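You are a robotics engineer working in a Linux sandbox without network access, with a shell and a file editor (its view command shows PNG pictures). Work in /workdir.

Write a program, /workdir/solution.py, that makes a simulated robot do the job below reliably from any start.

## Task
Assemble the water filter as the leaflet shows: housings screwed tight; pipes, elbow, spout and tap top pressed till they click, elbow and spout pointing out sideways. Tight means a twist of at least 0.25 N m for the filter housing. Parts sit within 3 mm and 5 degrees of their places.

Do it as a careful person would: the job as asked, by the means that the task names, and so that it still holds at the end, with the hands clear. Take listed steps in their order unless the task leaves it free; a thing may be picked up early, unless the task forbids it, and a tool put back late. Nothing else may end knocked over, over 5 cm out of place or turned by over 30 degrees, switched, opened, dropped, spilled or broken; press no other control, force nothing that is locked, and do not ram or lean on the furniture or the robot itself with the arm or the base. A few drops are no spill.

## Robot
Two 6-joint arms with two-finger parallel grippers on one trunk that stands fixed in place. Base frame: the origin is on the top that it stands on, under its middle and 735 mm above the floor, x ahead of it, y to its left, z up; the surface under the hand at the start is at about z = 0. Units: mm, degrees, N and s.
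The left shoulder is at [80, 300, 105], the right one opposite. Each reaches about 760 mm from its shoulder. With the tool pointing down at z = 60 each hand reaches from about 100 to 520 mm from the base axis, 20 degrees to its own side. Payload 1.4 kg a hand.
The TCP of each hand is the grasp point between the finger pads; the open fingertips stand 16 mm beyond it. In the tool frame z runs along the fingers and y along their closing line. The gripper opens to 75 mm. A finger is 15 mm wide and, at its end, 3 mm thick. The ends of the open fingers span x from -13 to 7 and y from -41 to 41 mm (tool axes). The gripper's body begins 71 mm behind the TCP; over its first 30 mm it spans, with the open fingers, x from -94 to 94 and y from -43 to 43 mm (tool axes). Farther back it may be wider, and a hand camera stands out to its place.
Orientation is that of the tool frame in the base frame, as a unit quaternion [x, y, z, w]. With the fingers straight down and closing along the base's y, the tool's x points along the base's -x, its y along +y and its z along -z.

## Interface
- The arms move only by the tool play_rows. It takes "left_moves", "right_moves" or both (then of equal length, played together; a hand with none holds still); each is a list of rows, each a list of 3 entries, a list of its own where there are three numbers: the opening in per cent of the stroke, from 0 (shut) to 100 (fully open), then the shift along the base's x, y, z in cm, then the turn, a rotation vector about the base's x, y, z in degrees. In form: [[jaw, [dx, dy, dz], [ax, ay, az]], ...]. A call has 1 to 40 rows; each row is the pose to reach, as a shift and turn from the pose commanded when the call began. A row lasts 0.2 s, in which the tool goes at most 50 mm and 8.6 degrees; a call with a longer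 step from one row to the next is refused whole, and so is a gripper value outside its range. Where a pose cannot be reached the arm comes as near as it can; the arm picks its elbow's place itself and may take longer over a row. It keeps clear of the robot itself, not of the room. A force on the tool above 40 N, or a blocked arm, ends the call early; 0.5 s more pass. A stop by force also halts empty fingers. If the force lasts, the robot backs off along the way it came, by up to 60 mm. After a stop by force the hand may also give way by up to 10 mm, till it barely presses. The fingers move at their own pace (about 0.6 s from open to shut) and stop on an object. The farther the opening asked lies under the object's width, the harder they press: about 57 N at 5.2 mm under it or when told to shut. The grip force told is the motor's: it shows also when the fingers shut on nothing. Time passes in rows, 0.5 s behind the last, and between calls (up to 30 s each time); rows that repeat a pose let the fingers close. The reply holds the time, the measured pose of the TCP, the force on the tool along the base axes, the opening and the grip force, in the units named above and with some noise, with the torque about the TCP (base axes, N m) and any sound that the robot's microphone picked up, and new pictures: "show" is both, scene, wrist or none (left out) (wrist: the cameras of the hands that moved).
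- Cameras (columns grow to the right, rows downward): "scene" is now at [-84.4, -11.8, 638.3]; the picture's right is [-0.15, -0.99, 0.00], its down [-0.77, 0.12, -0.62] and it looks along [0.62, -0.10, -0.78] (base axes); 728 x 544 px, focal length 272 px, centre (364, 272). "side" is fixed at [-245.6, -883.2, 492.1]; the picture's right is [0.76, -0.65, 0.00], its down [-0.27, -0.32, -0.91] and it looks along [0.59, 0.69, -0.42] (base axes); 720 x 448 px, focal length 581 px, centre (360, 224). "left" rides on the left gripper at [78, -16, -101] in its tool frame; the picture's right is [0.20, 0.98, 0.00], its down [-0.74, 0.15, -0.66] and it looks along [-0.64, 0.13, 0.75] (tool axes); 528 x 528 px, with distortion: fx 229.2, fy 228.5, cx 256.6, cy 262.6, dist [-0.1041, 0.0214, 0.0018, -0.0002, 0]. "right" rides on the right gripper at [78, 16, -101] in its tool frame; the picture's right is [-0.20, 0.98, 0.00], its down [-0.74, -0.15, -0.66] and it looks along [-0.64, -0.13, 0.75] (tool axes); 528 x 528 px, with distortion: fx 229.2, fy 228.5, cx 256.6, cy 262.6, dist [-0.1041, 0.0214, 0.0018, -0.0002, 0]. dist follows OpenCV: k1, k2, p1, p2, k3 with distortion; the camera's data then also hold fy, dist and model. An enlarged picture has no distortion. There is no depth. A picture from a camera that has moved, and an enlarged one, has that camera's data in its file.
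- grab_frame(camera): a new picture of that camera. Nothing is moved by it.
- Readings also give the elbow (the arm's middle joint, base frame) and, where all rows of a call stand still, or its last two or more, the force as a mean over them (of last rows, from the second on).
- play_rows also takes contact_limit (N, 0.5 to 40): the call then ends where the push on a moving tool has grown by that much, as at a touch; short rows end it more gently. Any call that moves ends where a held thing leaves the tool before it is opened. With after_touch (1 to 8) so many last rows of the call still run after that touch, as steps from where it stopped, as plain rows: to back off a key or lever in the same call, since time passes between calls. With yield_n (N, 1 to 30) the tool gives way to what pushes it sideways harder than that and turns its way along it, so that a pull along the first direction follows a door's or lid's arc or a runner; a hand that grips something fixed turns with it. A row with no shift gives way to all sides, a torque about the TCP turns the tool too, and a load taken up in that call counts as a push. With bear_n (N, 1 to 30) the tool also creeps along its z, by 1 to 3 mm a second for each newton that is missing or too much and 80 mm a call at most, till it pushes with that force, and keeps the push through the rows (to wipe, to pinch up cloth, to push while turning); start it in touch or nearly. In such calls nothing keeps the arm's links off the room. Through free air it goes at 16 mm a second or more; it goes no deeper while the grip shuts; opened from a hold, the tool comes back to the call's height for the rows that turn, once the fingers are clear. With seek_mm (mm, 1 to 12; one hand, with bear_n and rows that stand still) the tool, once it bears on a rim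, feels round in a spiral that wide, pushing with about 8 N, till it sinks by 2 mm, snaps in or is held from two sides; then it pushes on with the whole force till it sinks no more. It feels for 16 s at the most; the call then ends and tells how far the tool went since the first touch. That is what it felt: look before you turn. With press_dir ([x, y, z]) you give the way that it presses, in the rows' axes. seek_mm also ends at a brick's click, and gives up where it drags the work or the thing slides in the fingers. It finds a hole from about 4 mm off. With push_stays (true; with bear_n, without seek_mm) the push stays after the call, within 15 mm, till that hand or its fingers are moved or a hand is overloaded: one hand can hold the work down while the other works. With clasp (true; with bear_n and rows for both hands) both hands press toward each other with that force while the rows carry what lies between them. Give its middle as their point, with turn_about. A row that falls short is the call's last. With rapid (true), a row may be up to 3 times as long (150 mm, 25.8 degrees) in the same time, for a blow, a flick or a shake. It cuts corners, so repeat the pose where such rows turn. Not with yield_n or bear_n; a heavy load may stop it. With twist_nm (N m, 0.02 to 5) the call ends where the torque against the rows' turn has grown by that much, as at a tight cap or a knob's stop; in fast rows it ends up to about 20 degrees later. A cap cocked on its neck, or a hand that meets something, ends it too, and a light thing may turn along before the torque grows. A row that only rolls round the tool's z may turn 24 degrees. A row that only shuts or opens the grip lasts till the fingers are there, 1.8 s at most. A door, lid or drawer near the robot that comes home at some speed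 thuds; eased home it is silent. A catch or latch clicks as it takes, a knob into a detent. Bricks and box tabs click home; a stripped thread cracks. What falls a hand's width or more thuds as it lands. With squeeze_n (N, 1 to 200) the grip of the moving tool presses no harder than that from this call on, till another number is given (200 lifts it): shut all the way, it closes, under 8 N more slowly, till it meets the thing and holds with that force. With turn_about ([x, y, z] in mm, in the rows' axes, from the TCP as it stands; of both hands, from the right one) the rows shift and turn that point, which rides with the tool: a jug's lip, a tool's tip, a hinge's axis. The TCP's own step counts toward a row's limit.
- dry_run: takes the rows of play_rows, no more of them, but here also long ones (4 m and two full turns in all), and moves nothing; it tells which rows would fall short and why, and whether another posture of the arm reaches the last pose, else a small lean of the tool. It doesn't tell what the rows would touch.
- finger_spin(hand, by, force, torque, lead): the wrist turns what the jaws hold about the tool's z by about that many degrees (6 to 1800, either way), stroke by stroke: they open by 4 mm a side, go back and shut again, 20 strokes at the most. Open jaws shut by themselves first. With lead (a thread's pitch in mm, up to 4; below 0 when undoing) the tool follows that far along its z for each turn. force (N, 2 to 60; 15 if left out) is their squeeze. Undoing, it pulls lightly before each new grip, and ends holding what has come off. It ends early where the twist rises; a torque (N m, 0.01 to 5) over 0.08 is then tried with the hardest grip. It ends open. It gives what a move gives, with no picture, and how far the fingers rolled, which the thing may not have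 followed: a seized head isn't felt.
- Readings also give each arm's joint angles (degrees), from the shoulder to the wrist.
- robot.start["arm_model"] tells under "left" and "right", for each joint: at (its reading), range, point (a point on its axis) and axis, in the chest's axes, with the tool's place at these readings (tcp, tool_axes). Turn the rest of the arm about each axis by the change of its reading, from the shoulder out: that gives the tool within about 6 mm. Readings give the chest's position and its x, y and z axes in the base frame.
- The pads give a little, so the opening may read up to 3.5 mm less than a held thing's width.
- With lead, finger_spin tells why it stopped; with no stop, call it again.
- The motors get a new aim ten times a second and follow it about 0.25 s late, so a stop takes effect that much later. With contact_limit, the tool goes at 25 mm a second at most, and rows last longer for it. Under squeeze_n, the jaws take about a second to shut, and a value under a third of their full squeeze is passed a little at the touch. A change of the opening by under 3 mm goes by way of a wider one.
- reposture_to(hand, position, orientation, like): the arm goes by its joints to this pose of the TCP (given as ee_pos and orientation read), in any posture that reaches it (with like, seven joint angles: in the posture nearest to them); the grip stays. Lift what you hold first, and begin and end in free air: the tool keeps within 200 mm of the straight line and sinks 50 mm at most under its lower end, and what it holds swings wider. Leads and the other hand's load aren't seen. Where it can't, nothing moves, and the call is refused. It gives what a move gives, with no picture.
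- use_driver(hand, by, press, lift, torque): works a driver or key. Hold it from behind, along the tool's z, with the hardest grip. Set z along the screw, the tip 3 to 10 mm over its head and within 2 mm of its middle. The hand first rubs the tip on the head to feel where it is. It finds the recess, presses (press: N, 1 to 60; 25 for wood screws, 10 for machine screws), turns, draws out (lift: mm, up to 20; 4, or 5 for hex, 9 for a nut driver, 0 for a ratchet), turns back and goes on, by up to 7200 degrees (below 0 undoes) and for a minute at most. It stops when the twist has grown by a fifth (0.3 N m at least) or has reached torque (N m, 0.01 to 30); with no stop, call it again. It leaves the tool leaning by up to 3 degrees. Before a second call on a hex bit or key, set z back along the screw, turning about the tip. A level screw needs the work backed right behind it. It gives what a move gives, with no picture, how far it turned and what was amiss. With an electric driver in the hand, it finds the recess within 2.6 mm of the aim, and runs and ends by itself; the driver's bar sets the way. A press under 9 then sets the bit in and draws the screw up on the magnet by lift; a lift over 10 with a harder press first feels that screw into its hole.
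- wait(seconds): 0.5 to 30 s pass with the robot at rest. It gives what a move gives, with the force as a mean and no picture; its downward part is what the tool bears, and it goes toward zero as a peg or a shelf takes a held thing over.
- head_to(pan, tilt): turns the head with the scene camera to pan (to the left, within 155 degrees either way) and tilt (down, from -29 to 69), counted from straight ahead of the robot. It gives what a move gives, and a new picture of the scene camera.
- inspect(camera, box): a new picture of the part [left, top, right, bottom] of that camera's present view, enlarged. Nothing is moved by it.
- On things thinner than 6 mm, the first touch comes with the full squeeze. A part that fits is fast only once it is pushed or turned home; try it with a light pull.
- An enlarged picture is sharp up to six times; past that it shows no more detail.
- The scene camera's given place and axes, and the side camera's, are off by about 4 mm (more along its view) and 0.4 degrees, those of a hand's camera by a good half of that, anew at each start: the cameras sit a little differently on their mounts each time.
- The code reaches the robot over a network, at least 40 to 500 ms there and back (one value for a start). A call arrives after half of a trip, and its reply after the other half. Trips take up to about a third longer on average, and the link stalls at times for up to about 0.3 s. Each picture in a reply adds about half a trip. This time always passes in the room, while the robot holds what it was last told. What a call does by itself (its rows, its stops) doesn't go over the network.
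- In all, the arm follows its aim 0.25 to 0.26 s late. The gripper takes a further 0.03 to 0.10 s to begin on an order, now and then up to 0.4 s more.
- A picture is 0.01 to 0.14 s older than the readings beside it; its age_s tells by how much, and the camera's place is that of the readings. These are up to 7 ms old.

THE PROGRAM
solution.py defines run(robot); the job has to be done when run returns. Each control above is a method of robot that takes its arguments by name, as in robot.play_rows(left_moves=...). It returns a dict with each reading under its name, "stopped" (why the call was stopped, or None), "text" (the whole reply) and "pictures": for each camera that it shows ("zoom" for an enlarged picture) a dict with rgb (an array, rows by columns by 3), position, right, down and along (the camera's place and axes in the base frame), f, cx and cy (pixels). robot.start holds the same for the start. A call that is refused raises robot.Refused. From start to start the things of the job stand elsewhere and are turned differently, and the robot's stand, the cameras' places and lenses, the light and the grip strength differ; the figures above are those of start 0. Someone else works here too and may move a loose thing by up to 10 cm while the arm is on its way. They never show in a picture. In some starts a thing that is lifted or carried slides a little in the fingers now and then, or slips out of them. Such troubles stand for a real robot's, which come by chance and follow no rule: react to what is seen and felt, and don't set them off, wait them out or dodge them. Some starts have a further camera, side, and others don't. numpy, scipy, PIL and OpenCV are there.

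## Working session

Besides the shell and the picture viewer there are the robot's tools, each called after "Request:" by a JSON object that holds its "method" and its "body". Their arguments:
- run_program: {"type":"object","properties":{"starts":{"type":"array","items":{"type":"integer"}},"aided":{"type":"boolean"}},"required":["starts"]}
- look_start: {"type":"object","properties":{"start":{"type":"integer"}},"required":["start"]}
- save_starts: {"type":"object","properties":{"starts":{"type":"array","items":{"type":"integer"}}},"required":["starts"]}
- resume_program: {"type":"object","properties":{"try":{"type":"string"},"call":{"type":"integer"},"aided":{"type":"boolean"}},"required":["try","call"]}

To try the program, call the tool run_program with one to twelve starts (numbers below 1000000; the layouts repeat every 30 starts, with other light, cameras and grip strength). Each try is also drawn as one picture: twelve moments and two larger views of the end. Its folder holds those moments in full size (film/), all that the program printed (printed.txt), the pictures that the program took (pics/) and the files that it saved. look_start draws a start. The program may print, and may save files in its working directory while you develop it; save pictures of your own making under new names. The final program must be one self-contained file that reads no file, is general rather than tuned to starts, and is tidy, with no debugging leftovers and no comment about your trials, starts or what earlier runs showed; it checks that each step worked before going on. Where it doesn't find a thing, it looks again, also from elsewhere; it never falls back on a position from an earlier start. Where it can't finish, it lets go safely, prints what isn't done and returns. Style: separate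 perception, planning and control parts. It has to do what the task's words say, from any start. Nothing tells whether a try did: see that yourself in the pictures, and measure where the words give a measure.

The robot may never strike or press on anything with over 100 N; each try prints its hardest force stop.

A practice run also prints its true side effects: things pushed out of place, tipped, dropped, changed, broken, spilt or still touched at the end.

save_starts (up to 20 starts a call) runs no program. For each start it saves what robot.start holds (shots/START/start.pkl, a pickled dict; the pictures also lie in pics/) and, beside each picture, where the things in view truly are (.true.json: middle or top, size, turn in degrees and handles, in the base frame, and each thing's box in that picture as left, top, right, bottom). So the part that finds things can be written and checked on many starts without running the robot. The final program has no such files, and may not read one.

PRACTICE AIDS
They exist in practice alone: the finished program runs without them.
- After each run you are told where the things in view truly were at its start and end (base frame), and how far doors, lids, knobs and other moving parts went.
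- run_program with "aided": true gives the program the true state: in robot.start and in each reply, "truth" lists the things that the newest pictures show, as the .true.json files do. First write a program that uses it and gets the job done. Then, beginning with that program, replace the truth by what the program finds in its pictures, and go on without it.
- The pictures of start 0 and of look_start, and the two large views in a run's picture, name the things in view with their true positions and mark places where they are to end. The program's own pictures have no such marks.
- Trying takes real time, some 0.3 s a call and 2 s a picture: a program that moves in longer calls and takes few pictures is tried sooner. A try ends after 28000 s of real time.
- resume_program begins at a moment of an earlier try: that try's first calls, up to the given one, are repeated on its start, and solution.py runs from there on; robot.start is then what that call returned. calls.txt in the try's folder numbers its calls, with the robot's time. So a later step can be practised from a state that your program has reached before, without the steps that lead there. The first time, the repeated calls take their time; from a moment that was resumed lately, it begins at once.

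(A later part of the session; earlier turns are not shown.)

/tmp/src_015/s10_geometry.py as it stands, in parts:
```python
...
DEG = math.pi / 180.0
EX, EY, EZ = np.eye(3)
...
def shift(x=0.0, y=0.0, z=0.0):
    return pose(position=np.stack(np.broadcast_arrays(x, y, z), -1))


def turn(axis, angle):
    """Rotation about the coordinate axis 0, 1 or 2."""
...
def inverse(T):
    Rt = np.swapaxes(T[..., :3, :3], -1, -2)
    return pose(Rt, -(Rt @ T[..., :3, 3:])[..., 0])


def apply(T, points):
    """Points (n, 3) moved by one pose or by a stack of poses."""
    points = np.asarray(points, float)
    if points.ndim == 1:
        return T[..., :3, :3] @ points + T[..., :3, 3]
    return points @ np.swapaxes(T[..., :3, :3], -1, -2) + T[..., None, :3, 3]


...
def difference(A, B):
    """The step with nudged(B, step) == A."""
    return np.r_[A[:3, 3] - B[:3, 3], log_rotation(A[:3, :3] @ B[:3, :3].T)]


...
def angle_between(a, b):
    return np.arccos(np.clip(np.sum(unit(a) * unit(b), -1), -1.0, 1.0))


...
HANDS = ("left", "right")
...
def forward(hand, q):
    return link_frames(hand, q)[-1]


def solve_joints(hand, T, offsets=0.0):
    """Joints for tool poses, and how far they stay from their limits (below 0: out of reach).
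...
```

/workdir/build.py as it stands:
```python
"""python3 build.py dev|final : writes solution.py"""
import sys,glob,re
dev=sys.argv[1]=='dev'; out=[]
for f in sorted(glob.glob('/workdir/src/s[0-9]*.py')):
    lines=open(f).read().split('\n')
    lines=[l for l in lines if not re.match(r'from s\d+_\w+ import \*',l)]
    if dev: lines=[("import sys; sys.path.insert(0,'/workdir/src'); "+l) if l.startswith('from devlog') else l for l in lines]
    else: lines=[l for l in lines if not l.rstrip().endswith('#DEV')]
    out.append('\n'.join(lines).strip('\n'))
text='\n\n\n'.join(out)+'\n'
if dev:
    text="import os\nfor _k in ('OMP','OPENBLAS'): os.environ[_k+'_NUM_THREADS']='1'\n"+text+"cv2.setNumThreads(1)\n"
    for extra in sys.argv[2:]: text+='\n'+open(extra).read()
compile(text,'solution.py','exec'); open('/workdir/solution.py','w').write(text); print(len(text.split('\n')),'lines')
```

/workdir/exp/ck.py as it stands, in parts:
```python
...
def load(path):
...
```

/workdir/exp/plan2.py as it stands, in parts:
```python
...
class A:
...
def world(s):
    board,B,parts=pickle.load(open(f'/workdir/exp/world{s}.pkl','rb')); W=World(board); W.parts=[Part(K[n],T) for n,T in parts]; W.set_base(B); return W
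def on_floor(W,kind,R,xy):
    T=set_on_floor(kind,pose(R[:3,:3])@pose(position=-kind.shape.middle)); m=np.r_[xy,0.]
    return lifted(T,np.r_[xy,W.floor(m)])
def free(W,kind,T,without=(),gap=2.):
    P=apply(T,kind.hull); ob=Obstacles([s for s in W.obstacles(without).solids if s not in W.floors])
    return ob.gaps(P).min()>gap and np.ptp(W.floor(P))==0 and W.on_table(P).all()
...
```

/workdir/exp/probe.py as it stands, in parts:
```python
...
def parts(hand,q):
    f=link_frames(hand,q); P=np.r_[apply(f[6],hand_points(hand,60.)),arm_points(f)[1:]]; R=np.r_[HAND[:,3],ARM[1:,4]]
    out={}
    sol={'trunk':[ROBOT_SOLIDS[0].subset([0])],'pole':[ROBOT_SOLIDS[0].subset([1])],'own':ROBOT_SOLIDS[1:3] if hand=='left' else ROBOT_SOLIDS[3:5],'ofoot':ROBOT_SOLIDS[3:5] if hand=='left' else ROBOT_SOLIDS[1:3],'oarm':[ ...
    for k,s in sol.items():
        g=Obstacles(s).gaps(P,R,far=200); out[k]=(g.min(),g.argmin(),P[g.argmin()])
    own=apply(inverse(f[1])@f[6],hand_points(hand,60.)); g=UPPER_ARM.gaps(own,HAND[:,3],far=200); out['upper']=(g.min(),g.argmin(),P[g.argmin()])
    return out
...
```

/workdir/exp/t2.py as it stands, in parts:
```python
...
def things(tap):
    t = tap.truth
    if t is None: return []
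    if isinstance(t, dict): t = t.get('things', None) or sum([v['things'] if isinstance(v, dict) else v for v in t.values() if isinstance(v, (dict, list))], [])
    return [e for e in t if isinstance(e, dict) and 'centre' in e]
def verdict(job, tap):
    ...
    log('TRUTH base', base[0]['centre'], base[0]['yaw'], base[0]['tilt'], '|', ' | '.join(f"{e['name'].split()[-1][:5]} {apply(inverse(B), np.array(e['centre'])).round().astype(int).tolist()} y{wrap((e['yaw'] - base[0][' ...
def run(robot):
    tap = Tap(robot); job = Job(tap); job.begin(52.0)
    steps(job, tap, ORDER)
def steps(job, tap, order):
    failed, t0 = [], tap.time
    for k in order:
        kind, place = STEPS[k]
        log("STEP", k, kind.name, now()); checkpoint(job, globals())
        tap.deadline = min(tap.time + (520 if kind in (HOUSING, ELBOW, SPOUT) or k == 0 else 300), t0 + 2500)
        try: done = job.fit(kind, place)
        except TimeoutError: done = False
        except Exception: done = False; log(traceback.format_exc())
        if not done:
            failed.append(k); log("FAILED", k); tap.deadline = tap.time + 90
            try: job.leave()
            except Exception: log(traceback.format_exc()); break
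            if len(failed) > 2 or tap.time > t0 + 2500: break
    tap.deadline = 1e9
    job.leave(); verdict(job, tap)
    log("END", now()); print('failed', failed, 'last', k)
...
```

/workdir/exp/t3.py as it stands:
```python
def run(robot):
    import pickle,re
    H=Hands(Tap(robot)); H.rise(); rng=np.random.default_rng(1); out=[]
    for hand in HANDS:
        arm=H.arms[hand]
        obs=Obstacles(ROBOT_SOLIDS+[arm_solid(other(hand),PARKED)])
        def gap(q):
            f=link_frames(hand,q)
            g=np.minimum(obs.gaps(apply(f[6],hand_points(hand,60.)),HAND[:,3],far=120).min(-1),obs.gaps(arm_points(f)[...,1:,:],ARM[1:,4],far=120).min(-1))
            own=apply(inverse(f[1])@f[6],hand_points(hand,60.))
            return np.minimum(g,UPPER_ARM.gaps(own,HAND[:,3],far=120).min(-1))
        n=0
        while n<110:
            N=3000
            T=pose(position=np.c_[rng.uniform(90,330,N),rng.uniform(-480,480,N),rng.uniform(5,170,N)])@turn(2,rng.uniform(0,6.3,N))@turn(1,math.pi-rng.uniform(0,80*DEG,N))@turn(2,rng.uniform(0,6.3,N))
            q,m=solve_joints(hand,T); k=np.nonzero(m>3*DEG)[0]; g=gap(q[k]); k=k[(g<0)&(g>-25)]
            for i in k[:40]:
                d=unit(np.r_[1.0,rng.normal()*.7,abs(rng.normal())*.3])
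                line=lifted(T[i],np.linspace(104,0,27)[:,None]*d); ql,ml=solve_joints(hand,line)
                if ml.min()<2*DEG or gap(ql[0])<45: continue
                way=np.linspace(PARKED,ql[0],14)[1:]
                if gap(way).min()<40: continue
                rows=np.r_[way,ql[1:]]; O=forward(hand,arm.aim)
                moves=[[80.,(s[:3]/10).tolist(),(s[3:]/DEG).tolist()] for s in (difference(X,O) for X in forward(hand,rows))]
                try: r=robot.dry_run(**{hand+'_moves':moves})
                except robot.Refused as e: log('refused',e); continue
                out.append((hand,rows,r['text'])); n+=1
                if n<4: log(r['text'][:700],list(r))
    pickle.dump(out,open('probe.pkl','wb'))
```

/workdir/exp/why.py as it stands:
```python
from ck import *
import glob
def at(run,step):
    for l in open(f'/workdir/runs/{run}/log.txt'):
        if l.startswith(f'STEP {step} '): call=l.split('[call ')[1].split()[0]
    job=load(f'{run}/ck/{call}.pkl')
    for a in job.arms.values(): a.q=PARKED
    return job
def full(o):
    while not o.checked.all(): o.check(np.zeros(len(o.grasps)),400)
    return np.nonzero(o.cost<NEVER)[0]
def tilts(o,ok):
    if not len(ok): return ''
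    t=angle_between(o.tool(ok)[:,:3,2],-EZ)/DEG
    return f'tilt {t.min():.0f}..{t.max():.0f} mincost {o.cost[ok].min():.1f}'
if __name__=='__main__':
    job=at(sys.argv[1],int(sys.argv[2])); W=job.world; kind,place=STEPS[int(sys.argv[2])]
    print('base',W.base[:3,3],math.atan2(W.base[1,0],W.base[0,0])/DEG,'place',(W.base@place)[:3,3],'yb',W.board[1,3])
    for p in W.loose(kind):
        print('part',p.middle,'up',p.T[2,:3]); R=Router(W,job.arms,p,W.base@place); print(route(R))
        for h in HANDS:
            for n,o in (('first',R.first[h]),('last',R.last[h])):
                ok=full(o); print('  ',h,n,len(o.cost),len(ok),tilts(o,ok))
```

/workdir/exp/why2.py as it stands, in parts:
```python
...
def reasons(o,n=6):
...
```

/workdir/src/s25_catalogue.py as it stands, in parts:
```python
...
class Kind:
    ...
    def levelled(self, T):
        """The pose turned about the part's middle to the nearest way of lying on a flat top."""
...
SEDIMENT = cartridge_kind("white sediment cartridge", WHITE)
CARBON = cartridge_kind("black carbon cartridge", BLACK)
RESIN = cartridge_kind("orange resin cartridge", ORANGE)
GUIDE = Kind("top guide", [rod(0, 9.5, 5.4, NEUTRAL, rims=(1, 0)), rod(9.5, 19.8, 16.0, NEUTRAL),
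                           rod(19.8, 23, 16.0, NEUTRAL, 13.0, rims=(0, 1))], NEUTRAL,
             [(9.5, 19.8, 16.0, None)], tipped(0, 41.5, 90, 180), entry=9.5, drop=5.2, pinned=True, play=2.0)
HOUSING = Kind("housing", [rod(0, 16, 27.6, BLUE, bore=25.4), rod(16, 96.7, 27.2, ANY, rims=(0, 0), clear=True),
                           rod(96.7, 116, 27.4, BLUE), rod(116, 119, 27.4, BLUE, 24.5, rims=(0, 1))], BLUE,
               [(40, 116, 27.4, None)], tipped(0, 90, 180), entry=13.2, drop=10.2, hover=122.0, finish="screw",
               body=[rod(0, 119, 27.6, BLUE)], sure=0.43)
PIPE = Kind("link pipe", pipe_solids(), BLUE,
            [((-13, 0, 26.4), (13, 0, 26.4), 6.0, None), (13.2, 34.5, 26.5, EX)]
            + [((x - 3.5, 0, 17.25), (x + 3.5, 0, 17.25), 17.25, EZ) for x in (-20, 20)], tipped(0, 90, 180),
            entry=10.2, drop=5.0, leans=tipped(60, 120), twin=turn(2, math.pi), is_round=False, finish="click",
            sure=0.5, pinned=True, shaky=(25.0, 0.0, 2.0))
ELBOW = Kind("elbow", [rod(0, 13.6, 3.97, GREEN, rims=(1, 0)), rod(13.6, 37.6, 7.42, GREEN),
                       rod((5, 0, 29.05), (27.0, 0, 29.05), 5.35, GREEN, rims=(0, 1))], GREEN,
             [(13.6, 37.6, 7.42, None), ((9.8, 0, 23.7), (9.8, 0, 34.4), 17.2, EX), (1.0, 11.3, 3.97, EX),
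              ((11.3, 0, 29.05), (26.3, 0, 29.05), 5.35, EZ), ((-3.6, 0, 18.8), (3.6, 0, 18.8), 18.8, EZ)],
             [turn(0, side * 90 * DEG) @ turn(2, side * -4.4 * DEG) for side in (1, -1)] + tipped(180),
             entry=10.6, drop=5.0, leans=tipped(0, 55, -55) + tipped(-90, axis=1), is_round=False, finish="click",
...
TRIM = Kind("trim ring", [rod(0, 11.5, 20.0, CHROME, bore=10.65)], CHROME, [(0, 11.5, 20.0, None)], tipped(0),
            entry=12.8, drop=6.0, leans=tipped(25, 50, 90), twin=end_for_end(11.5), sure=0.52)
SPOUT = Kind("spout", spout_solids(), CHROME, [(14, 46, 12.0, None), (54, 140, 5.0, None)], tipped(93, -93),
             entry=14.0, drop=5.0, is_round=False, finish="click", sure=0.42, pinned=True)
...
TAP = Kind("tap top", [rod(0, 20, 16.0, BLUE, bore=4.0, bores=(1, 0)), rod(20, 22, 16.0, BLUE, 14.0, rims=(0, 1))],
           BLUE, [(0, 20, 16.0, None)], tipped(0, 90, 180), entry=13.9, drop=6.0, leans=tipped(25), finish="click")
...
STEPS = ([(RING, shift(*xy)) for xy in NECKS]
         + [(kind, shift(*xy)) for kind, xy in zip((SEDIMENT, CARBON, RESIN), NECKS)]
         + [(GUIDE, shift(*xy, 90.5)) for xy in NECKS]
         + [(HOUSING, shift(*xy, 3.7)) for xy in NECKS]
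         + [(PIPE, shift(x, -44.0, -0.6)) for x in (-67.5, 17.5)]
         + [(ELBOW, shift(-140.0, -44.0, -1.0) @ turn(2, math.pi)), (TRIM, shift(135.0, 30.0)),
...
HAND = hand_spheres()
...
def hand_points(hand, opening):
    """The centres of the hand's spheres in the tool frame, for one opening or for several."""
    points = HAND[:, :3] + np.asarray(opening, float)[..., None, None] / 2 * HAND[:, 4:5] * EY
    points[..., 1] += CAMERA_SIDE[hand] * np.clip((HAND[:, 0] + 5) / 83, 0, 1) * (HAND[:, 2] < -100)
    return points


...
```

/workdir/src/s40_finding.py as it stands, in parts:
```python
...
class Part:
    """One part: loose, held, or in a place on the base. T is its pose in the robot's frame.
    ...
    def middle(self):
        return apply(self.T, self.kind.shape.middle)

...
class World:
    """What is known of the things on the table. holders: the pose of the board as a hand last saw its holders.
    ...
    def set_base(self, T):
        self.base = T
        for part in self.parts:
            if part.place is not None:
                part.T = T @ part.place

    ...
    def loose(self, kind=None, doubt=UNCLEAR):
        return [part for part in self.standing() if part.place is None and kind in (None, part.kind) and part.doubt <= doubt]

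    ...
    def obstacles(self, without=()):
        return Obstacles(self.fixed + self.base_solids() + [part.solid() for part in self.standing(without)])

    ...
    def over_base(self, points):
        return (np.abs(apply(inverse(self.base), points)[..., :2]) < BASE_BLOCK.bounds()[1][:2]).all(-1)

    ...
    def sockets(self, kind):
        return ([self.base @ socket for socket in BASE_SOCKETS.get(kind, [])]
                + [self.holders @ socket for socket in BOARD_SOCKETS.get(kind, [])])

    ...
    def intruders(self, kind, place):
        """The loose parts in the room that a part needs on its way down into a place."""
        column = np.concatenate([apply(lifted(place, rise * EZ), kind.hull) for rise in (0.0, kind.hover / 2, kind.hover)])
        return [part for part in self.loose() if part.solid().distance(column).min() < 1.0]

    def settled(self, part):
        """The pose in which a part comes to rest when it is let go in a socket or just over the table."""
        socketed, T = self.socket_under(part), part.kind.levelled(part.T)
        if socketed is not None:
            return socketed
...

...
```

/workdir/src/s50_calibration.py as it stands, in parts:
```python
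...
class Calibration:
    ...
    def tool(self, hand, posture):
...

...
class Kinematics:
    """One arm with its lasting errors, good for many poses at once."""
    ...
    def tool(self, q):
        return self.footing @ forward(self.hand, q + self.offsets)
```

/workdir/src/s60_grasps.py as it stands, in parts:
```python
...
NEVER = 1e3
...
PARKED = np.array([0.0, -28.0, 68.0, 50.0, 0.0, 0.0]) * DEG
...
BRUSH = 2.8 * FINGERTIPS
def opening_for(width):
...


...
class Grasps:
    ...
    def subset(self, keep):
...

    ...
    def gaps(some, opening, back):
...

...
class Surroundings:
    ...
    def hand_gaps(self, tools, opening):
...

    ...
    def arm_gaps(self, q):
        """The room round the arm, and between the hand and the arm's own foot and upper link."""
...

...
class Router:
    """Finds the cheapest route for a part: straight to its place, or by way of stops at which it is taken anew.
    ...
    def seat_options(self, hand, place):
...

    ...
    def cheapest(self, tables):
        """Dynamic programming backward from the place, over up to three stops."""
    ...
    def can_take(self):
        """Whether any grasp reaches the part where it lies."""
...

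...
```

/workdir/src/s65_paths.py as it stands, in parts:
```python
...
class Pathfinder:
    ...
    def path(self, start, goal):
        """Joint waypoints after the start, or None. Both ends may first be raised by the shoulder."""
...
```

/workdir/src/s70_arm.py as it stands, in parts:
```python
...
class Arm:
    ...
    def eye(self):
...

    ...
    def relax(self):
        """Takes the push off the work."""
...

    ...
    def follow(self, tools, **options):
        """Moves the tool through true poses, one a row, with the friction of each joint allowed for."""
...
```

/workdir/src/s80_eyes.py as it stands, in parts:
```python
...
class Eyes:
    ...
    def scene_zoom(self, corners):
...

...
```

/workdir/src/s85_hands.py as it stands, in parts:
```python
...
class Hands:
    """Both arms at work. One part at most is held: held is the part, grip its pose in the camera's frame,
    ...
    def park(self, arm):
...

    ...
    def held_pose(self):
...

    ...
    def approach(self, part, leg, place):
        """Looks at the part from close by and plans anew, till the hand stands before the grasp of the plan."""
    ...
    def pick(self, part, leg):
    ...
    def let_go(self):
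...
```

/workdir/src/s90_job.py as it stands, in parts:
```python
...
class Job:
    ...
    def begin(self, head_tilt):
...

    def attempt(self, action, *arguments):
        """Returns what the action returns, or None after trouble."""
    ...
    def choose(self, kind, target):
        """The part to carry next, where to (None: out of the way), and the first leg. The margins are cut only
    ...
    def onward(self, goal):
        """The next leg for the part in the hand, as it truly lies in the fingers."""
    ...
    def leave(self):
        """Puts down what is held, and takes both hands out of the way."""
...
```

```bash
cd /workdir && export OMP_NUM_THREADS=1 && python3 - <<'EOF'
import json,glob,numpy as np
rows=[]
for s in range(20):
    out={}
    for f in glob.glob(f'/workdir/shots/{s}/pics/*.true.json'):
        for t in json.load(open(f))['things']: out[(t['name'],tuple(t['centre']))]=t
    for t in out.values():
        c=np.array(t['centre']); rows.append((t['name'],s,c,np.hypot(c[0]-60,abs(c[1])-300)))
names=sorted({r[0] for r in rows})
for n in names:
    R=[r for r in rows if r[0]==n]; C=np.array([r[2] for r in R])
    print(n[:22].ljust(22),len(R),'x',np.percentile(C[:,0],[0,10,50,90,100]).round(),'foot dist',np.sort([r[3] for r in R])[:6].round(),'far',np.sort([r[3] for r in R])[-3:].round())
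EOF
cat > exp/plan6.py <<'EOF'
"""closed-loop planning with Job.choose on synthetic layouts: plan6.py step first count"""
from plan2 import *
class H:
    def verify(s,*a): pass
    def examine(s,*a): pass
    def nearest_arm(s,*a): pass
class E: pass
def stub(W):
    job=Job.__new__(Job); job.arms={h:A(h) for h in HANDS}; job.hands=H(); job.eyes=E(); job.eyes.world=W; return job
J.log=lambda *a:None
def synth2(seed,step):
    rng=np.random.default_rng(seed); W=world(seed%10); yb=W.board[1,3]; W.parts=[]
    if seed%5>=3:
        W.base=None
        while True:
            B=shift(rng.uniform(245,545),yb+rng.uniform(-80,100),48.7)@turn(2,rng.uniform(0,2*math.pi) if rng.random()<.6 else rng.choice([0,math.pi])+rng.normal()*.2)
            P=apply(B,np.array(list(itertools.product(np.linspace(-165,165,12),np.linspace(-70,70,6),(-25,0)))))
            if W.obstacles().gaps(P).min()>4: break
        W.set_base(B)
    for k,pl in STEPS[:step]:
        p=Part(k,W.base@pl); p.place=pl; W.parts.append(p)
    for k,_ in STEPS[step:]:
        for _ in range(999):
            left=k in (SEDIMENT,CARBON,RESIN,GUIDE,HOUSING)
            xy=np.array([rng.uniform(125,560),yb+(rng.uniform(-30,540) if left else rng.uniform(-540,30))])
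            rests=k.rests[:2] if k in(ELBOW,HOUSING) else k.rests
            T=on_floor(W,k,turn(2,rng.uniform(0,6.28))@rests[rng.integers(len(rests))],xy)
            if free(W,k,T,gap=3.): W.parts.append(Part(k,T)); break
    return W,rng
def simulate(W,rng,step):
    job=stub(W); kind,place=STEPS[step]; d=''; last=None
    for n in range(10):
        try: p,goal,leg=job.choose(kind,W.base@place)
        except Trouble:
            p=W.loose(kind)[0]
            return False,d+(' Xroute' if any(Router(W,job.arms,p,W.base@place,slack=4.).can_take() for p in W.loose(kind)) else ' Xtake')+f' {p.middle.round()} up{p.T[2,:3].round(1)} yb{W.board[1,3]:.0f}'
        if last is not None and goal is not None and leg.cost>last.cost-2: W.shunned.append(last.target@last.T)
        tl=lambda T:angle_between((T@leg.T)[:3,2],-EZ)/DEG
        d+=f" {'B:'+p.kind.name[:4] if goal is None else ''}{leg.hand[0].upper()}{leg.cost:.0f}({tl(leg.source):.0f}>{tl(leg.target):.0f}{'S'*leg.seated}){'!'*int(leg.slack/2)}"
        if leg.final: return True,d
        last=leg if goal is not None else None
        if leg.seated: p.T=leg.target@turn(2,rng.normal()*3*DEG*(p.kind is not PIPE)); p.T=W.settled(p)
        else:
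            m=apply(leg.target,p.kind.shape.middle)
            p.T=on_floor(W,p.kind,turn(2,rng.normal()*3*DEG)@p.kind.levelled(leg.target),m[:2]+rng.normal(size=2)*2)
    return False,d+' Xloop'
if __name__=='__main__':
  first,count=map(int,sys.argv[2:4])
  for step in map(int,sys.argv[1].split(',')):
    bad=0; t0=time.time(); legs=[]; sl=0
    for seed in range(first,first+count):
        W,rng=synth2(seed,step); t1=time.time(); ok,d=simulate(W,rng,step); bad+=not ok; legs.append(d.count('(')); sl+='!' in d
        if not ok or legs[-1]>3 or len(sys.argv)>4: print(' ',seed,f"base {W.base[:2,3].round()} yaw {math.atan2(W.base[1,0],W.base[0,0])/DEG:.0f}",d,f'{time.time()-t1:.0f}s',flush=True)
    print(step,STEPS[step][0].name,'bad',bad,'of',count,'legs',np.bincount(legs),'slack',sl,f'{time.time()-t0:.0f}s',flush=True)
EOF
cd exp; (timeout 560 python3 plan6.py 8,15,17,5 100 60 > /tmp/a.txt 2>&1 & timeout 560 python3 plan6.py 13,14 100 50 > /tmp/b.txt 2>&1; wait; cat /tmp/a.txt /tmp/b.txt)
```

```text
black carbon cartridge 20 x [164. 175. 376. 530. 551.] foot dist [121. 177. 223. 240. 250. 255.] far [496. 500. 520.]
blue link pipe         40 x [174. 177. 314. 466. 498.] foot dist [115. 121. 128. 129. 134. 138.] far [478. 488. 524.]
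chrome trim ring       20 x [142. 162. 376. 482. 498.] foot dist [109. 112. 127. 142. 163. 236.] far [501. 521. 533.]
filter base            20 x [245. 265. 350. 360. 544.] foot dist [267. 297. 298. 306. 319. 345.] far [416. 425. 526.]
filter housing         60 x [132. 183. 412. 534. 542.] foot dist [131. 131. 134. 232. 234. 243.] far [531. 535. 559.]
green inlet elbow      1 x [487. 487. 487. 487. 487.] foot dist [439.] far [439.]
grey top guide         59 x [129. 187. 301. 533. 545.] foot dist [ 93. 127. 136. 143. 143. 146.] far [489. 510. 547.]
orange resin cartridge 20 x [151. 152. 252. 515. 529.] foot dist [119. 147. 157. 157. 158. 171.] far [476. 494. 499.]
red seal ring          60 x [220. 270. 270. 270. 277.] foot dist [162. 170. 210. 210. 210. 210.] far [348. 360. 360.]
white sediment cartrid 20 x [136. 159. 230. 503. 541.] foot dist [103. 122. 124. 132. 141. 148.] far [508. 523. 528.]
8 top guide bad 0 of 60 legs [ 0 30 24  6] slack 1 51s
  113 base [ 383. -104.] yaw 61  Xtake [ 145. -339.    6.] up[0. 0. 1.] yb-204 5s
  124 base [481. -35.] yaw 9  Xroute [ 318. -438.   18.] up[0. 0. 1.] yb-97 3s
  158 base [468.  98.] yaw -4  Xroute [ 173. -250.    6.] up[0. 0. 1.] yb0 5s
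15 trim ring bad 3 of 60 legs [ 3 54  3] slack 4 45s
  113 base [ 383. -104.] yaw 61  Xtake [ 145. -339.   11.] up[0. 0. 1.] yb-204 2s
  124 base [481. -35.] yaw 9  Xroute [ 318. -438.   23.] up[ 0.  0. -1.] yb-97 2s
  141 base [355.  99.] yaw -90  Xtake [445. 127.  28.] up[0. 1. 0.] yb99 2s
17 tap top bad 3 of 60 legs [ 3 20 36  1] slack 1 57s
5 orange resin cartridge bad 0 of 60 legs [ 0 57  3] slack 0 17s
  106 base [273. -55.] yaw 166  Xtake [ 552. -562.   17.] up[ 0.  0. -1.] yb-45 0s
  113 base [ 383. -104.] yaw 61  Xtake [ 145. -339.   17.] up[0. 0. 1.] yb-204 2s
  127 base [277.  11.] yaw 2  Xtake [ 152. -322.   17.] up[ 0.  0. -1.] yb99 2s
13 link pipe bad 3 of 50 legs [ 3 15 21 11] slack 1 73s
  106 base [273. -55.] yaw 166  Xtake [ 552. -562.    7.] up[-0.1 -1.   0. ] yb-45 0s
  126 base [273. -55.] yaw 166  R25(4>4) R24(4>4) R24(4>4) R24(4>4) R24(4>4) R15(45>45S) R4(30>31S) 18s
  127 base [277.  11.] yaw 2  Xtake [ 152. -322.    7.] up[-0.1 -1.   0. ] yb99 1s
  141 base [355.  99.] yaw -90  Xtake [445. 127.  19.] up[-0.1 -1.   0. ] yb99 1s
14 elbow bad 3 of 50 legs [ 3  1 27 18  0  0  0  1] slack 1 142s
```

```bash
cd /workdir/exp && export OMP_NUM_THREADS=1 && cat > near.py <<'EOF'
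from plan6 import *
W=world(1); W.parts=[]; arms={h:A(h) for h in HANDS}; rng=np.random.default_rng(0)
W=World(shift(350,0,12)); W.set_base(shift(350,0,48.7)@turn(2,-math.pi/2))
for kind,r in [(globals()[a.split(':')[0]],int(a.split(':')[1])) for a in sys.argv[1:]]:
    print(kind.name,r,'cols y=-200..-440 step 20')
    for x in (125,140,155,170,185):
        row=''
        for y in range(-200,-441,-20):
            T=on_floor(W,kind,turn(2,rng.uniform(0,6.28))@kind.rests[r],np.array([x,y])); p=Part(kind,T); W.parts=[p]; c='X'
            if not free(W,kind,T,[p]): row+=' . '; continue
            for sl in (0,2,4):
                R=Router(W,arms,p,None,slack=sl)
                if R.can_take(): c=str(sl)+''.join(h[0] for h,o in R.first.items() if (o.cost[o.checked]<NEVER).any())[:1]; break
            row+=c.ljust(2).rjust(3)
        print(x,row,flush=True)
EOF
(python3 near.py TRIM:0 GUIDE:0 > /tmp/a.txt 2>&1 & python3 near.py PIPE:1 SEDIMENT:0 TAP:0 > /tmp/b.txt 2>&1; wait; cat /tmp/a.txt /tmp/b.txt); cat why2.py
```

```text
trim ring 0 cols y=-200..-440 step 20
125  0l 0l 4l .  .  .  .  .  X  4r 2r 0r 0r
140  0l 0l 0l X  X  X  X  X  4r 0r 0r 0r 0r
155  0l 0l 0l 4l 4r X  X  4r 0r 0r 0r 0r 0r
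170  0l 0l 0l 0r 0r 0r 0r 0r 0r 0r 0r 0r 0r
185  0l 0l 0l 0r 0r 0r 0r 0r 0r 0r 0r 0r 0r
top guide 0 cols y=-200..-440 step 20
125  0l 0l 0l 4l .  .  .  X  X  0r 0r 0r 0r
140  0l 0l 0l 2l X  X  X  X  2r 0r 0r 0r 0r
155  0l 0l 0l 2l 2l X  X  2r 0r 0r 0r 0r 0r
170  0l 0l 0l 0l 0r 0r 0r 0r 0r 0r 0r 0r 0r
185  0l 0l 0l 0l 0l 0l 0r 0r 0r 0r 0r 0r 0r
link pipe 1 cols y=-200..-440 step 20
125  .  2r .  .  .  .  .  .  .  .  .  .  0r
140  0l 0l 0l X  .  .  .  X  X  2r 0r 0r 0r
155  0l 0l 0l 0l X  2r 4r 4r 2r 0r 0r 0r 0r
170  0l 0l 0l 4r 2r 0r 2r 0r 2r 0r 0r 0r 0r
185  0l 2r 0l 2r 2r 4r 2r 4r 4r 0r 0r 0r 0r
white sediment cartridge 0 cols y=-200..-440 step 20
125  0l 0l X  .  .  .  .  .  4r 0r 0r 0r 0r
140  0l 0l 0l X  X  X  X  X  2r 0r 0r 0r 0r
155  0l 0l 0l 0l X  X  X  2r 0r 0r 0r 0r 0r
170  0l 0l 0l 0l 0l 0l 0l 0l 0l 0l 0l 0l 0r
185  0l 0l 0l 0l 0l 0l 0l 0l 0l 0l 0l 0l 0r
tap top 0 cols y=-200..-440 step 20
125  0l 0l 2l X  .  .  .  X  X  2r 0r 0r 0r
140  0l 0l 0l X  X  X  X  X  2r 0r 0r 0r 0r
155  0l 0l 0l 2l X  X  X  4r 0r 0r 0r 0r 0r
170  0l 0l 0l 0l 0r 2r 2r 0r 0r 0r 0r 0r 0r
185  0l 0l 0l 0l 0l 0r 0r 0r 0r 0r 0r 0r 0r
from why import *
def reasons(o,n=6):
    around=o.around; some=np.arange(len(o.ids)); tools=o.tool(some); g=o.grasps.subset(o.ids)
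    rises=o.rise*np.linspace(0,1,2+int(norm(o.rise)/30))[1:,None]
    keys=np.stack([lifted(tools,o.leeway*EZ)@shift(z=-g.back*s) for s in (0,.4,1)]+[lifted(tools,r) for r in rises])
    q,m=around.solve(keys); jump=np.abs(q-q[0]).max((0,2))/DEG
    hg=np.array([around.hand_gaps(keys[k],opening_for(g.width)) for k in range(3)]+[around.hand_gaps(keys[k],g.width) for k in range(3,len(keys))])
    fr=around.arm.frames(q[[0,2,-1]]); ag=around.all.gaps(arm_points(fr),ARM[:,4]).min(-1)
    own=apply(inverse(fr[1])@fr[6],hand_points(around.hand,FULL_OPENING)[HAND_SAMPLE]); og=UPPER_ARM.gaps(own,HAND[HAND_SAMPLE,3]).min(-1)
    score=np.min([hg.min(0),ag.min(0)-5,og.min(0)-5,m[[0,2,-1]].min(0)/DEG-1.5,70-jump],0)
    for k in np.argsort(-score)[:n]:
        print(f' tilt{angle_between(tools[k,:3,2],-EZ)/DEG:.0f} back{g.back[k]:.0f} hand',hg[:,k],'arm',ag[:,k],'own',og[:,k],'m',m[[0,2,-1],k]/DEG,'q',(q[0,k]/DEG).round())
if __name__=='__main__':
    job=at(sys.argv[1],int(sys.argv[2])); W=job.world; kind,place=STEPS[int(sys.argv[2])]
    if len(sys.argv)>3:
        W.parts=[p for p in W.parts if p.kind is not kind or p.place is not None]; W.parts.append(Part(kind,shift(*map(float,sys.argv[3:6]))))
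    p=W.loose(kind)[0]; R=Router(W,job.arms,p,W.base@place); print(p.middle)
    for h in HANDS:
        if len(R.first[h].ids): print(h); reasons(R.first[h],4)
```

```bash
cd /workdir/exp && export OMP_NUM_THREADS=1 && cat > /tmp/q.py <<'EOF'
import sys; sys.path.insert(0,'/workdir/exp')
from plan6 import *
from why2 import reasons
arms={h:A(h) for h in HANDS}
W=World(shift(350,0,12)); W.set_base(shift(350,0,48.7)@turn(2,-math.pi/2))
for kind,xy in ((TRIM,(150,-300)),(GUIDE,(129,-362)),(SEDIMENT,(145,-310))):
    p=Part(kind,on_floor(W,kind,kind.rests[0],np.array(xy))); W.parts=[p]; R=Router(W,arms,p,None,slack=0); print(kind.name,xy)
    for h in HANDS:
        if len(R.first[h].ids): print(h); reasons(R.first[h],3)
EOF
python3 /tmp/q.py; grep -h "robot's body\|own body\|other arm" ../runs/01[0-5]_start*/log.txt | cut -c1-260 | head -8
```

```text
trim ring (150, -300)
left
 tilt52 back27 hand [-18.5 -12.   -2.1 -11.8  -7.8] arm [25. 25. 25.] own [25. 25. 25.] m [13.  15.6  1.1] q [-72.  64.  41.  45.  45.  50.]
 tilt52 back27 hand [-18.5 -12.   -2.1 -11.8  -7.8] arm [25. 25. 25.] own [25. 25. 25.] m [13.  15.6  1.1] q [-72.  64.  41.  45.  45.  50.]
 tilt52 back27 hand [-22.  -15.4  -5.5  -7.5  -4.7] arm [25. 25. 25.] own [25. 25. 25.] m [14.9 17.3  4.5] q [-71.  63.  43.  44.  45.  51.]
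right
 tilt38 back27 hand [-13.2  -6.1   4.5  -2.1  14.2] arm [25. 25. 25.] own [-9.4 -1.7 -9. ] m [19.1 12.7  9.5] q [-18.  14. 134.  69.  -7.   9.]
 tilt38 back27 hand [-13.2  -6.1   4.5  -2.1  14.2] arm [25. 25. 25.] own [-9.4 -1.7 -9. ] m [19.1 12.7  9.5] q [-18.  14. 134.  69.  -7.   9.]
 tilt38 back27 hand [-15.5  -6.9   1.5  -0.2  14. ] arm [25. 25. 25.] own [ -1.2   4.9 -10. ] m [20.6 14.1 10.8] q [-28.  14. 135.  67. -10.  14.]
top guide (129, -362)
left
 tilt60 back27 hand [-30.9 -33.5 -29.  -27.5 -26.8] arm [25. 25. 25.] own [25. 25. 25.] m [20.1 29.  13.9] q [-76.  64.  48.  17.  37.  26.]
 tilt60 back27 hand [-33.  -34.1 -26.4 -29.6 -27. ] arm [25. 25. 25.] own [25. 25. 25.] m [21.2 29.8 15. ] q [-76.  63.  49.  16.  37.  26.]
 tilt60 back27 hand [-34.3 -33.  -24.7 -28.7 -25.6] arm [25. 25. 25.] own [25. 25. 25.] m [21.8 30.2 15.6] q [-76.  63.  50.  16.  37.  26.]
right
 tilt45 back27 hand [-8.9 -1.3 10.2 10.1 18.3] arm [25. 25. 25.] own [ 0.   7.2 -2. ] m [14.2  8.1  5.4] q [-63.  22. 128.  74.  -9.   9.]
 tilt38 back27 hand [ 3.6 10.2 14.8 18.2 21.7] arm [25. 25. 25.] own [-4.1  3.3 -3.4] m [17.2 10.9  7.8] q [-62.  14. 132.  71.  -8.  10.]
 tilt38 back27 hand [ 2.6  8.7 13.3 18.8 19.8] arm [25. 25. 25.] own [-5.1  2.3 -4.4] m [17.7 11.4  8.2] q [-62.  14. 132.  70.  -8.  10.]
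white sediment cartridge (145, -310)
left
 tilt75 back27 hand [ -9.3  -6.5  -6.7 -11.5 -13. ] arm [25. 25. 25.] own [25. 25. 25.] m [13.3 11.2 13.3] q [-68.  52.  66.   6.  63.  31.]
 tilt60 back36 hand [-13.4  -9.   -0.1  -9.7 -12.1] arm [25. 25. 25.] own [25. 25. 25.] m [19.1 22.1  9.9] q [-71.  60.  47.  36.  51.  46.]
 tilt60 back36 hand [ -9.3  -4.8  -0.1  -8.8 -13.6] arm [25. 25. 25.] own [25. 25. 25.] m [17.2 20.   6.3] q [-71.  60.  45.  38.  51.  46.]
right
 tilt45 back45 hand [-9.7  6.  22.8  9.4 15.2] arm [25. 25. 25.] own [-10.5   3.4 -10.4] m [9.9 0.1 0.8] q [-22.  19. 128.  78.  -6.   6.]
 tilt45 back45 hand [14.2 26.  26.  16.3 26. ] arm [25. 25. 25.] own [-10.7   2.6  -8.3] m [ 2.7 -6.5 -6.2] q [-22.  14. 125.  85.  -6.   6.]
 tilt45 back45 hand [ 0.3 15.1 26.  15.2 15.9] arm [25. 25. 25.] own [-10.9   3.   -9.8] m [ 7.5 -2.1 -1.5] q [-22.  17. 127.  81.  -6.   6.]
   KEYS play_rows {'right hand out of reach, approached as far as the arm can': 'row 7 (row 7: the arm would meet the other arm; short by 5.0 mm and 0.0 degrees)'}
   TEXT 185 play_rows (right hand out of reach, approached as far as the arm can: row 7 (row 7: the arm would meet the other arm; short by 5.0 mm and 0.0 degrees) right joints allow a turn about the tool's z of: [120.0, -10.0]) None
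   KEYS play_rows {'right hand out of reach, approached as far as the arm can': "row 2 (row 2: the arm would meet the robot's body; short by 4.0 mm and 1.0 degre"}
   TEXT 72 play_rows (right hand out of reach, approached as far as the arm can: row 2 (row 2: the arm would meet the robot's body; short by 4.0 mm and 1.0 degrees) right joints allow a turn about the tool's z of: [0.0, -20.0]) None
   TEXT 73 play_rows (right hand out of reach, approached as far as the arm can: row 1 (row 1: the arm would meet the robot's body; short by 12.0 mm and 3.0 degrees) right joints allow a turn about the tool's z of: [0.0, -20.0]) None
   TEXT 74 play_rows (right hand out of reach, approached as far as the arm can: row 1 (row 1: the arm would meet the robot's body; short by 12.0 mm and 3.0 degrees) right joints allow a turn about the tool's z of: [0.0, -20.0]) None
   TEXT 75 play_rows (right hand out of reach, approached as far as the arm can: row 1 (row 1: the arm would meet the robot's body; short by 12.0 mm and 3.0 degrees) right joints allow a turn about the tool's z of: [0.0, -20.0]) None
   TEXT 76 play_rows (right hand out of reach, approached as far as the arm can: row 1 (row 1: the arm would meet the robot's body; short by 12.0 mm and 3.0 degrees) right joints allow a turn about the tool's z of: [0.0, -20.0]) None
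```

```bash
cd /workdir && export OMP_NUM_THREADS=1 && python3 - <<'EOF'
s=open('exp/t2.py').read()
head=s[:s.index('def run(robot):')]
steps=s[s.index('def steps('):s.index('ORDER=')]
open('exp/t4.py','w').write(head+steps+'''
import pickle
def ticket():
    with open('/tmp/ticket','a+') as f:
        fcntl.flock(f, fcntl.LOCK_EX); f.write('x'); f.flush(); f.seek(0); return len(f.read()) - 1
def probe(job, tap, n, count):
    rng = np.random.default_rng(n); W = World(shift(450, 0, 12)); W.set_base(shift(650, 0, 48.7)); out = []
    class A:
        def __init__(s, h): s.hand, s.q = h, PARKED
        def kinematics(s): return Kinematics(s.hand, np.eye(4), np.zeros(6))
    arms = {h: A(h) for h in HANDS}
    while len(out) < count:
        kind = [TRIM, GUIDE, SEDIMENT, TAP][rng.integers(4)]; side = rng.choice([-1, 1])
        T = shift(rng.uniform(125, 180), side * rng.uniform(225, 385), 0.0); p = Part(kind, T); W.parts = [p]
        R = Router(W, arms, p, None, slack=1.0)
        for h, o in R.first.items():
            if not len(o.ids): continue
            some = rng.permutation(len(o.ids))[:500]; tools = o.tool(some); g = o.grasps.subset(o.ids[some]); a = o.around
            pts = apply(tools, hand_points(h, opening_for(g.width))); rad = HAND[:, 3] + HAND[:, 5]
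            ok = a.floors.gaps(pts + BRUSH[:, None] * EZ, rad).min(1) > -1
            score = np.where(ok, np.minimum(a.hand_gaps(tools, opening_for(g.width)), a.arm_gaps(o.q[some].astype(float)) - 5), -99)
            for k in np.argsort(-score)[:12][::4]:
                if not -32 < score[k] < 6: continue
                arm = job.arms[h]; q = solve_joints(h, tools[k])[0]; up = q.copy(); up[1] -= 0.35; up[2] -= 0.25 * (q[2] > 2)
                qs = np.r_[np.linspace(PARKED, up, 9)[1:], np.linspace(up, q, 5)[1:]]
                jaw = float(opening_for(g.width[k])) / 0.75
                moves = [[jaw, (d[:3] / 10).tolist(), (d[3:] / DEG).tolist()] for d in (difference(M, forward(h, PARKED)) for M in forward(h, qs))]
                try: r = tap._r.dry_run(**{h + '_moves': moves})
                except tap.Refused as e: r = {'text': 'REFUSED ' + str(e)}
                out.append((h, q, jaw, kind.name, T[:3, 3], score[k], r['text'][:700]))
    pickle.dump(out, open('probe.pkl', 'wb'))
def told(job, tap, part, label):
    job.eyes.scene_zoom(part.middle + np.array(list(itertools.product((-12, 12), repeat=3))))
    th = things(tap); base = [e for e in th if e['name'] == 'filter base']
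    log('TOLD', label, [(e['name'][-9:], e['centre'], e['yaw'], e['tilt']) for e in th if e['name'] == 'filter base' or e['name'].split()[-1] in part.kind.name], 'believed', math.atan2(job.world.base[1, 0], job.world.base[0, 0]) / DEG)
def via_holder(job, kind):
    orig, hands = Router.add_stops, job.hands
    def only(self):
        for socket in self.world.sockets(self.kind):
            if not self.world.over_base(socket[:3, 3]) and set(self.world.intruders(self.kind, socket)) <= {self.part}:
                for yaw in [0.0] if kind is PIPE else np.arange(12) * 30 * DEG:
                    options = {hand: self.seat_options(hand, socket @ turn(2, yaw)) for hand in HANDS}
                    self.stops.append([options, options])
    Router.add_stops = only
    try:
        route = job.cheapest([(p, None) for p in job.world.loose(kind)], 0.0); log('VIA', kind.name, route is not None, now())
        if route:
            part, _, leg = route; hands.pick(part, hands.approach(part, leg, None)); leg = job.onward(None)
            if leg.seated:
                hands.seat(leg); hands.let_go(); told(job, job.robot, part, 'holder')
                job.hidden = [p for p in job.world.loose(kind) if p is not part]
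                for p in job.hidden: p.misses = 1
    finally: Router.add_stops = orig
    return True
def run(robot):
    n = ticket(); tap = Tap(robot); job = Job(tap); job.begin(52.0); hands = job.hands
    for arm in job.arms.values(): hands.park(arm)
    try: probe(job, tap, n, 130)
    except Exception: log(traceback.format_exc())
    offset = [8, 15, 30, -12, -8, 20, -25, 45][n % 8] * DEG; log('OFFSET', offset / DEG)
    for k in (14, 16): STEPS[k] = (STEPS[k][0], STEPS[k][1] @ turn(2, offset))
    seat = hands.seat
    def seat_and_twist(leg):
        seat(leg)
        if leg.final and hands.held.kind in (ELBOW, SPOUT):
            arm, part = hands.holder, hands.held; arm.relax(); frame = job.world.base @ hands.place; part.T = hands.held_pose()
            told(job, tap, part, 'clicked'); start = arm.tool
            try: arm.follow(frame @ turn(2, np.linspace(0, -offset, 8)[1:]) @ inverse(frame) @ arm.tool)
            except Trouble as e: log('twist trouble', e)
            log('TWISTED', difference(arm.tool, start)[3:] / DEG, arm.width, arm.heard); arm.relax(); told(job, tap, part, 'twisted')
    Hands.seat_plain = Hands.seat; hands.__dict__['seat'] = seat_and_twist
    global checkpoint
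    checkpoint = lambda *a: None
    for kind, order in ((PIPE, [12]), (ELBOW, [14, 15, 16])):
        tap.deadline = tap.time + 120
        try:
            if not job.attempt(via_holder, job, kind): job.attempt(job.recover)
        except TimeoutError: pass
        except Exception: log(traceback.format_exc())
        steps(job, tap, order)
    for p in job.world.parts:
        if p.place is not None: told(job, tap, p, 'end')
''')
t=open('exp/t4.py').read().replace("(520 if kind in (HOUSING, ELBOW, SPOUT) or k == 0 else 300), t0 + 2500)","(260 if kind in (HOUSING, ELBOW, SPOUT) or k == 0 else 170), t0 + 2500)").replace("job.leave(); verdict(job, tap)","job.leave()")
open('exp/t4.py','w').write(t)
EOF
rm -f /tmp/ticket; python3 build.py dev exp/t4.py
```

```text
3404 lines
```

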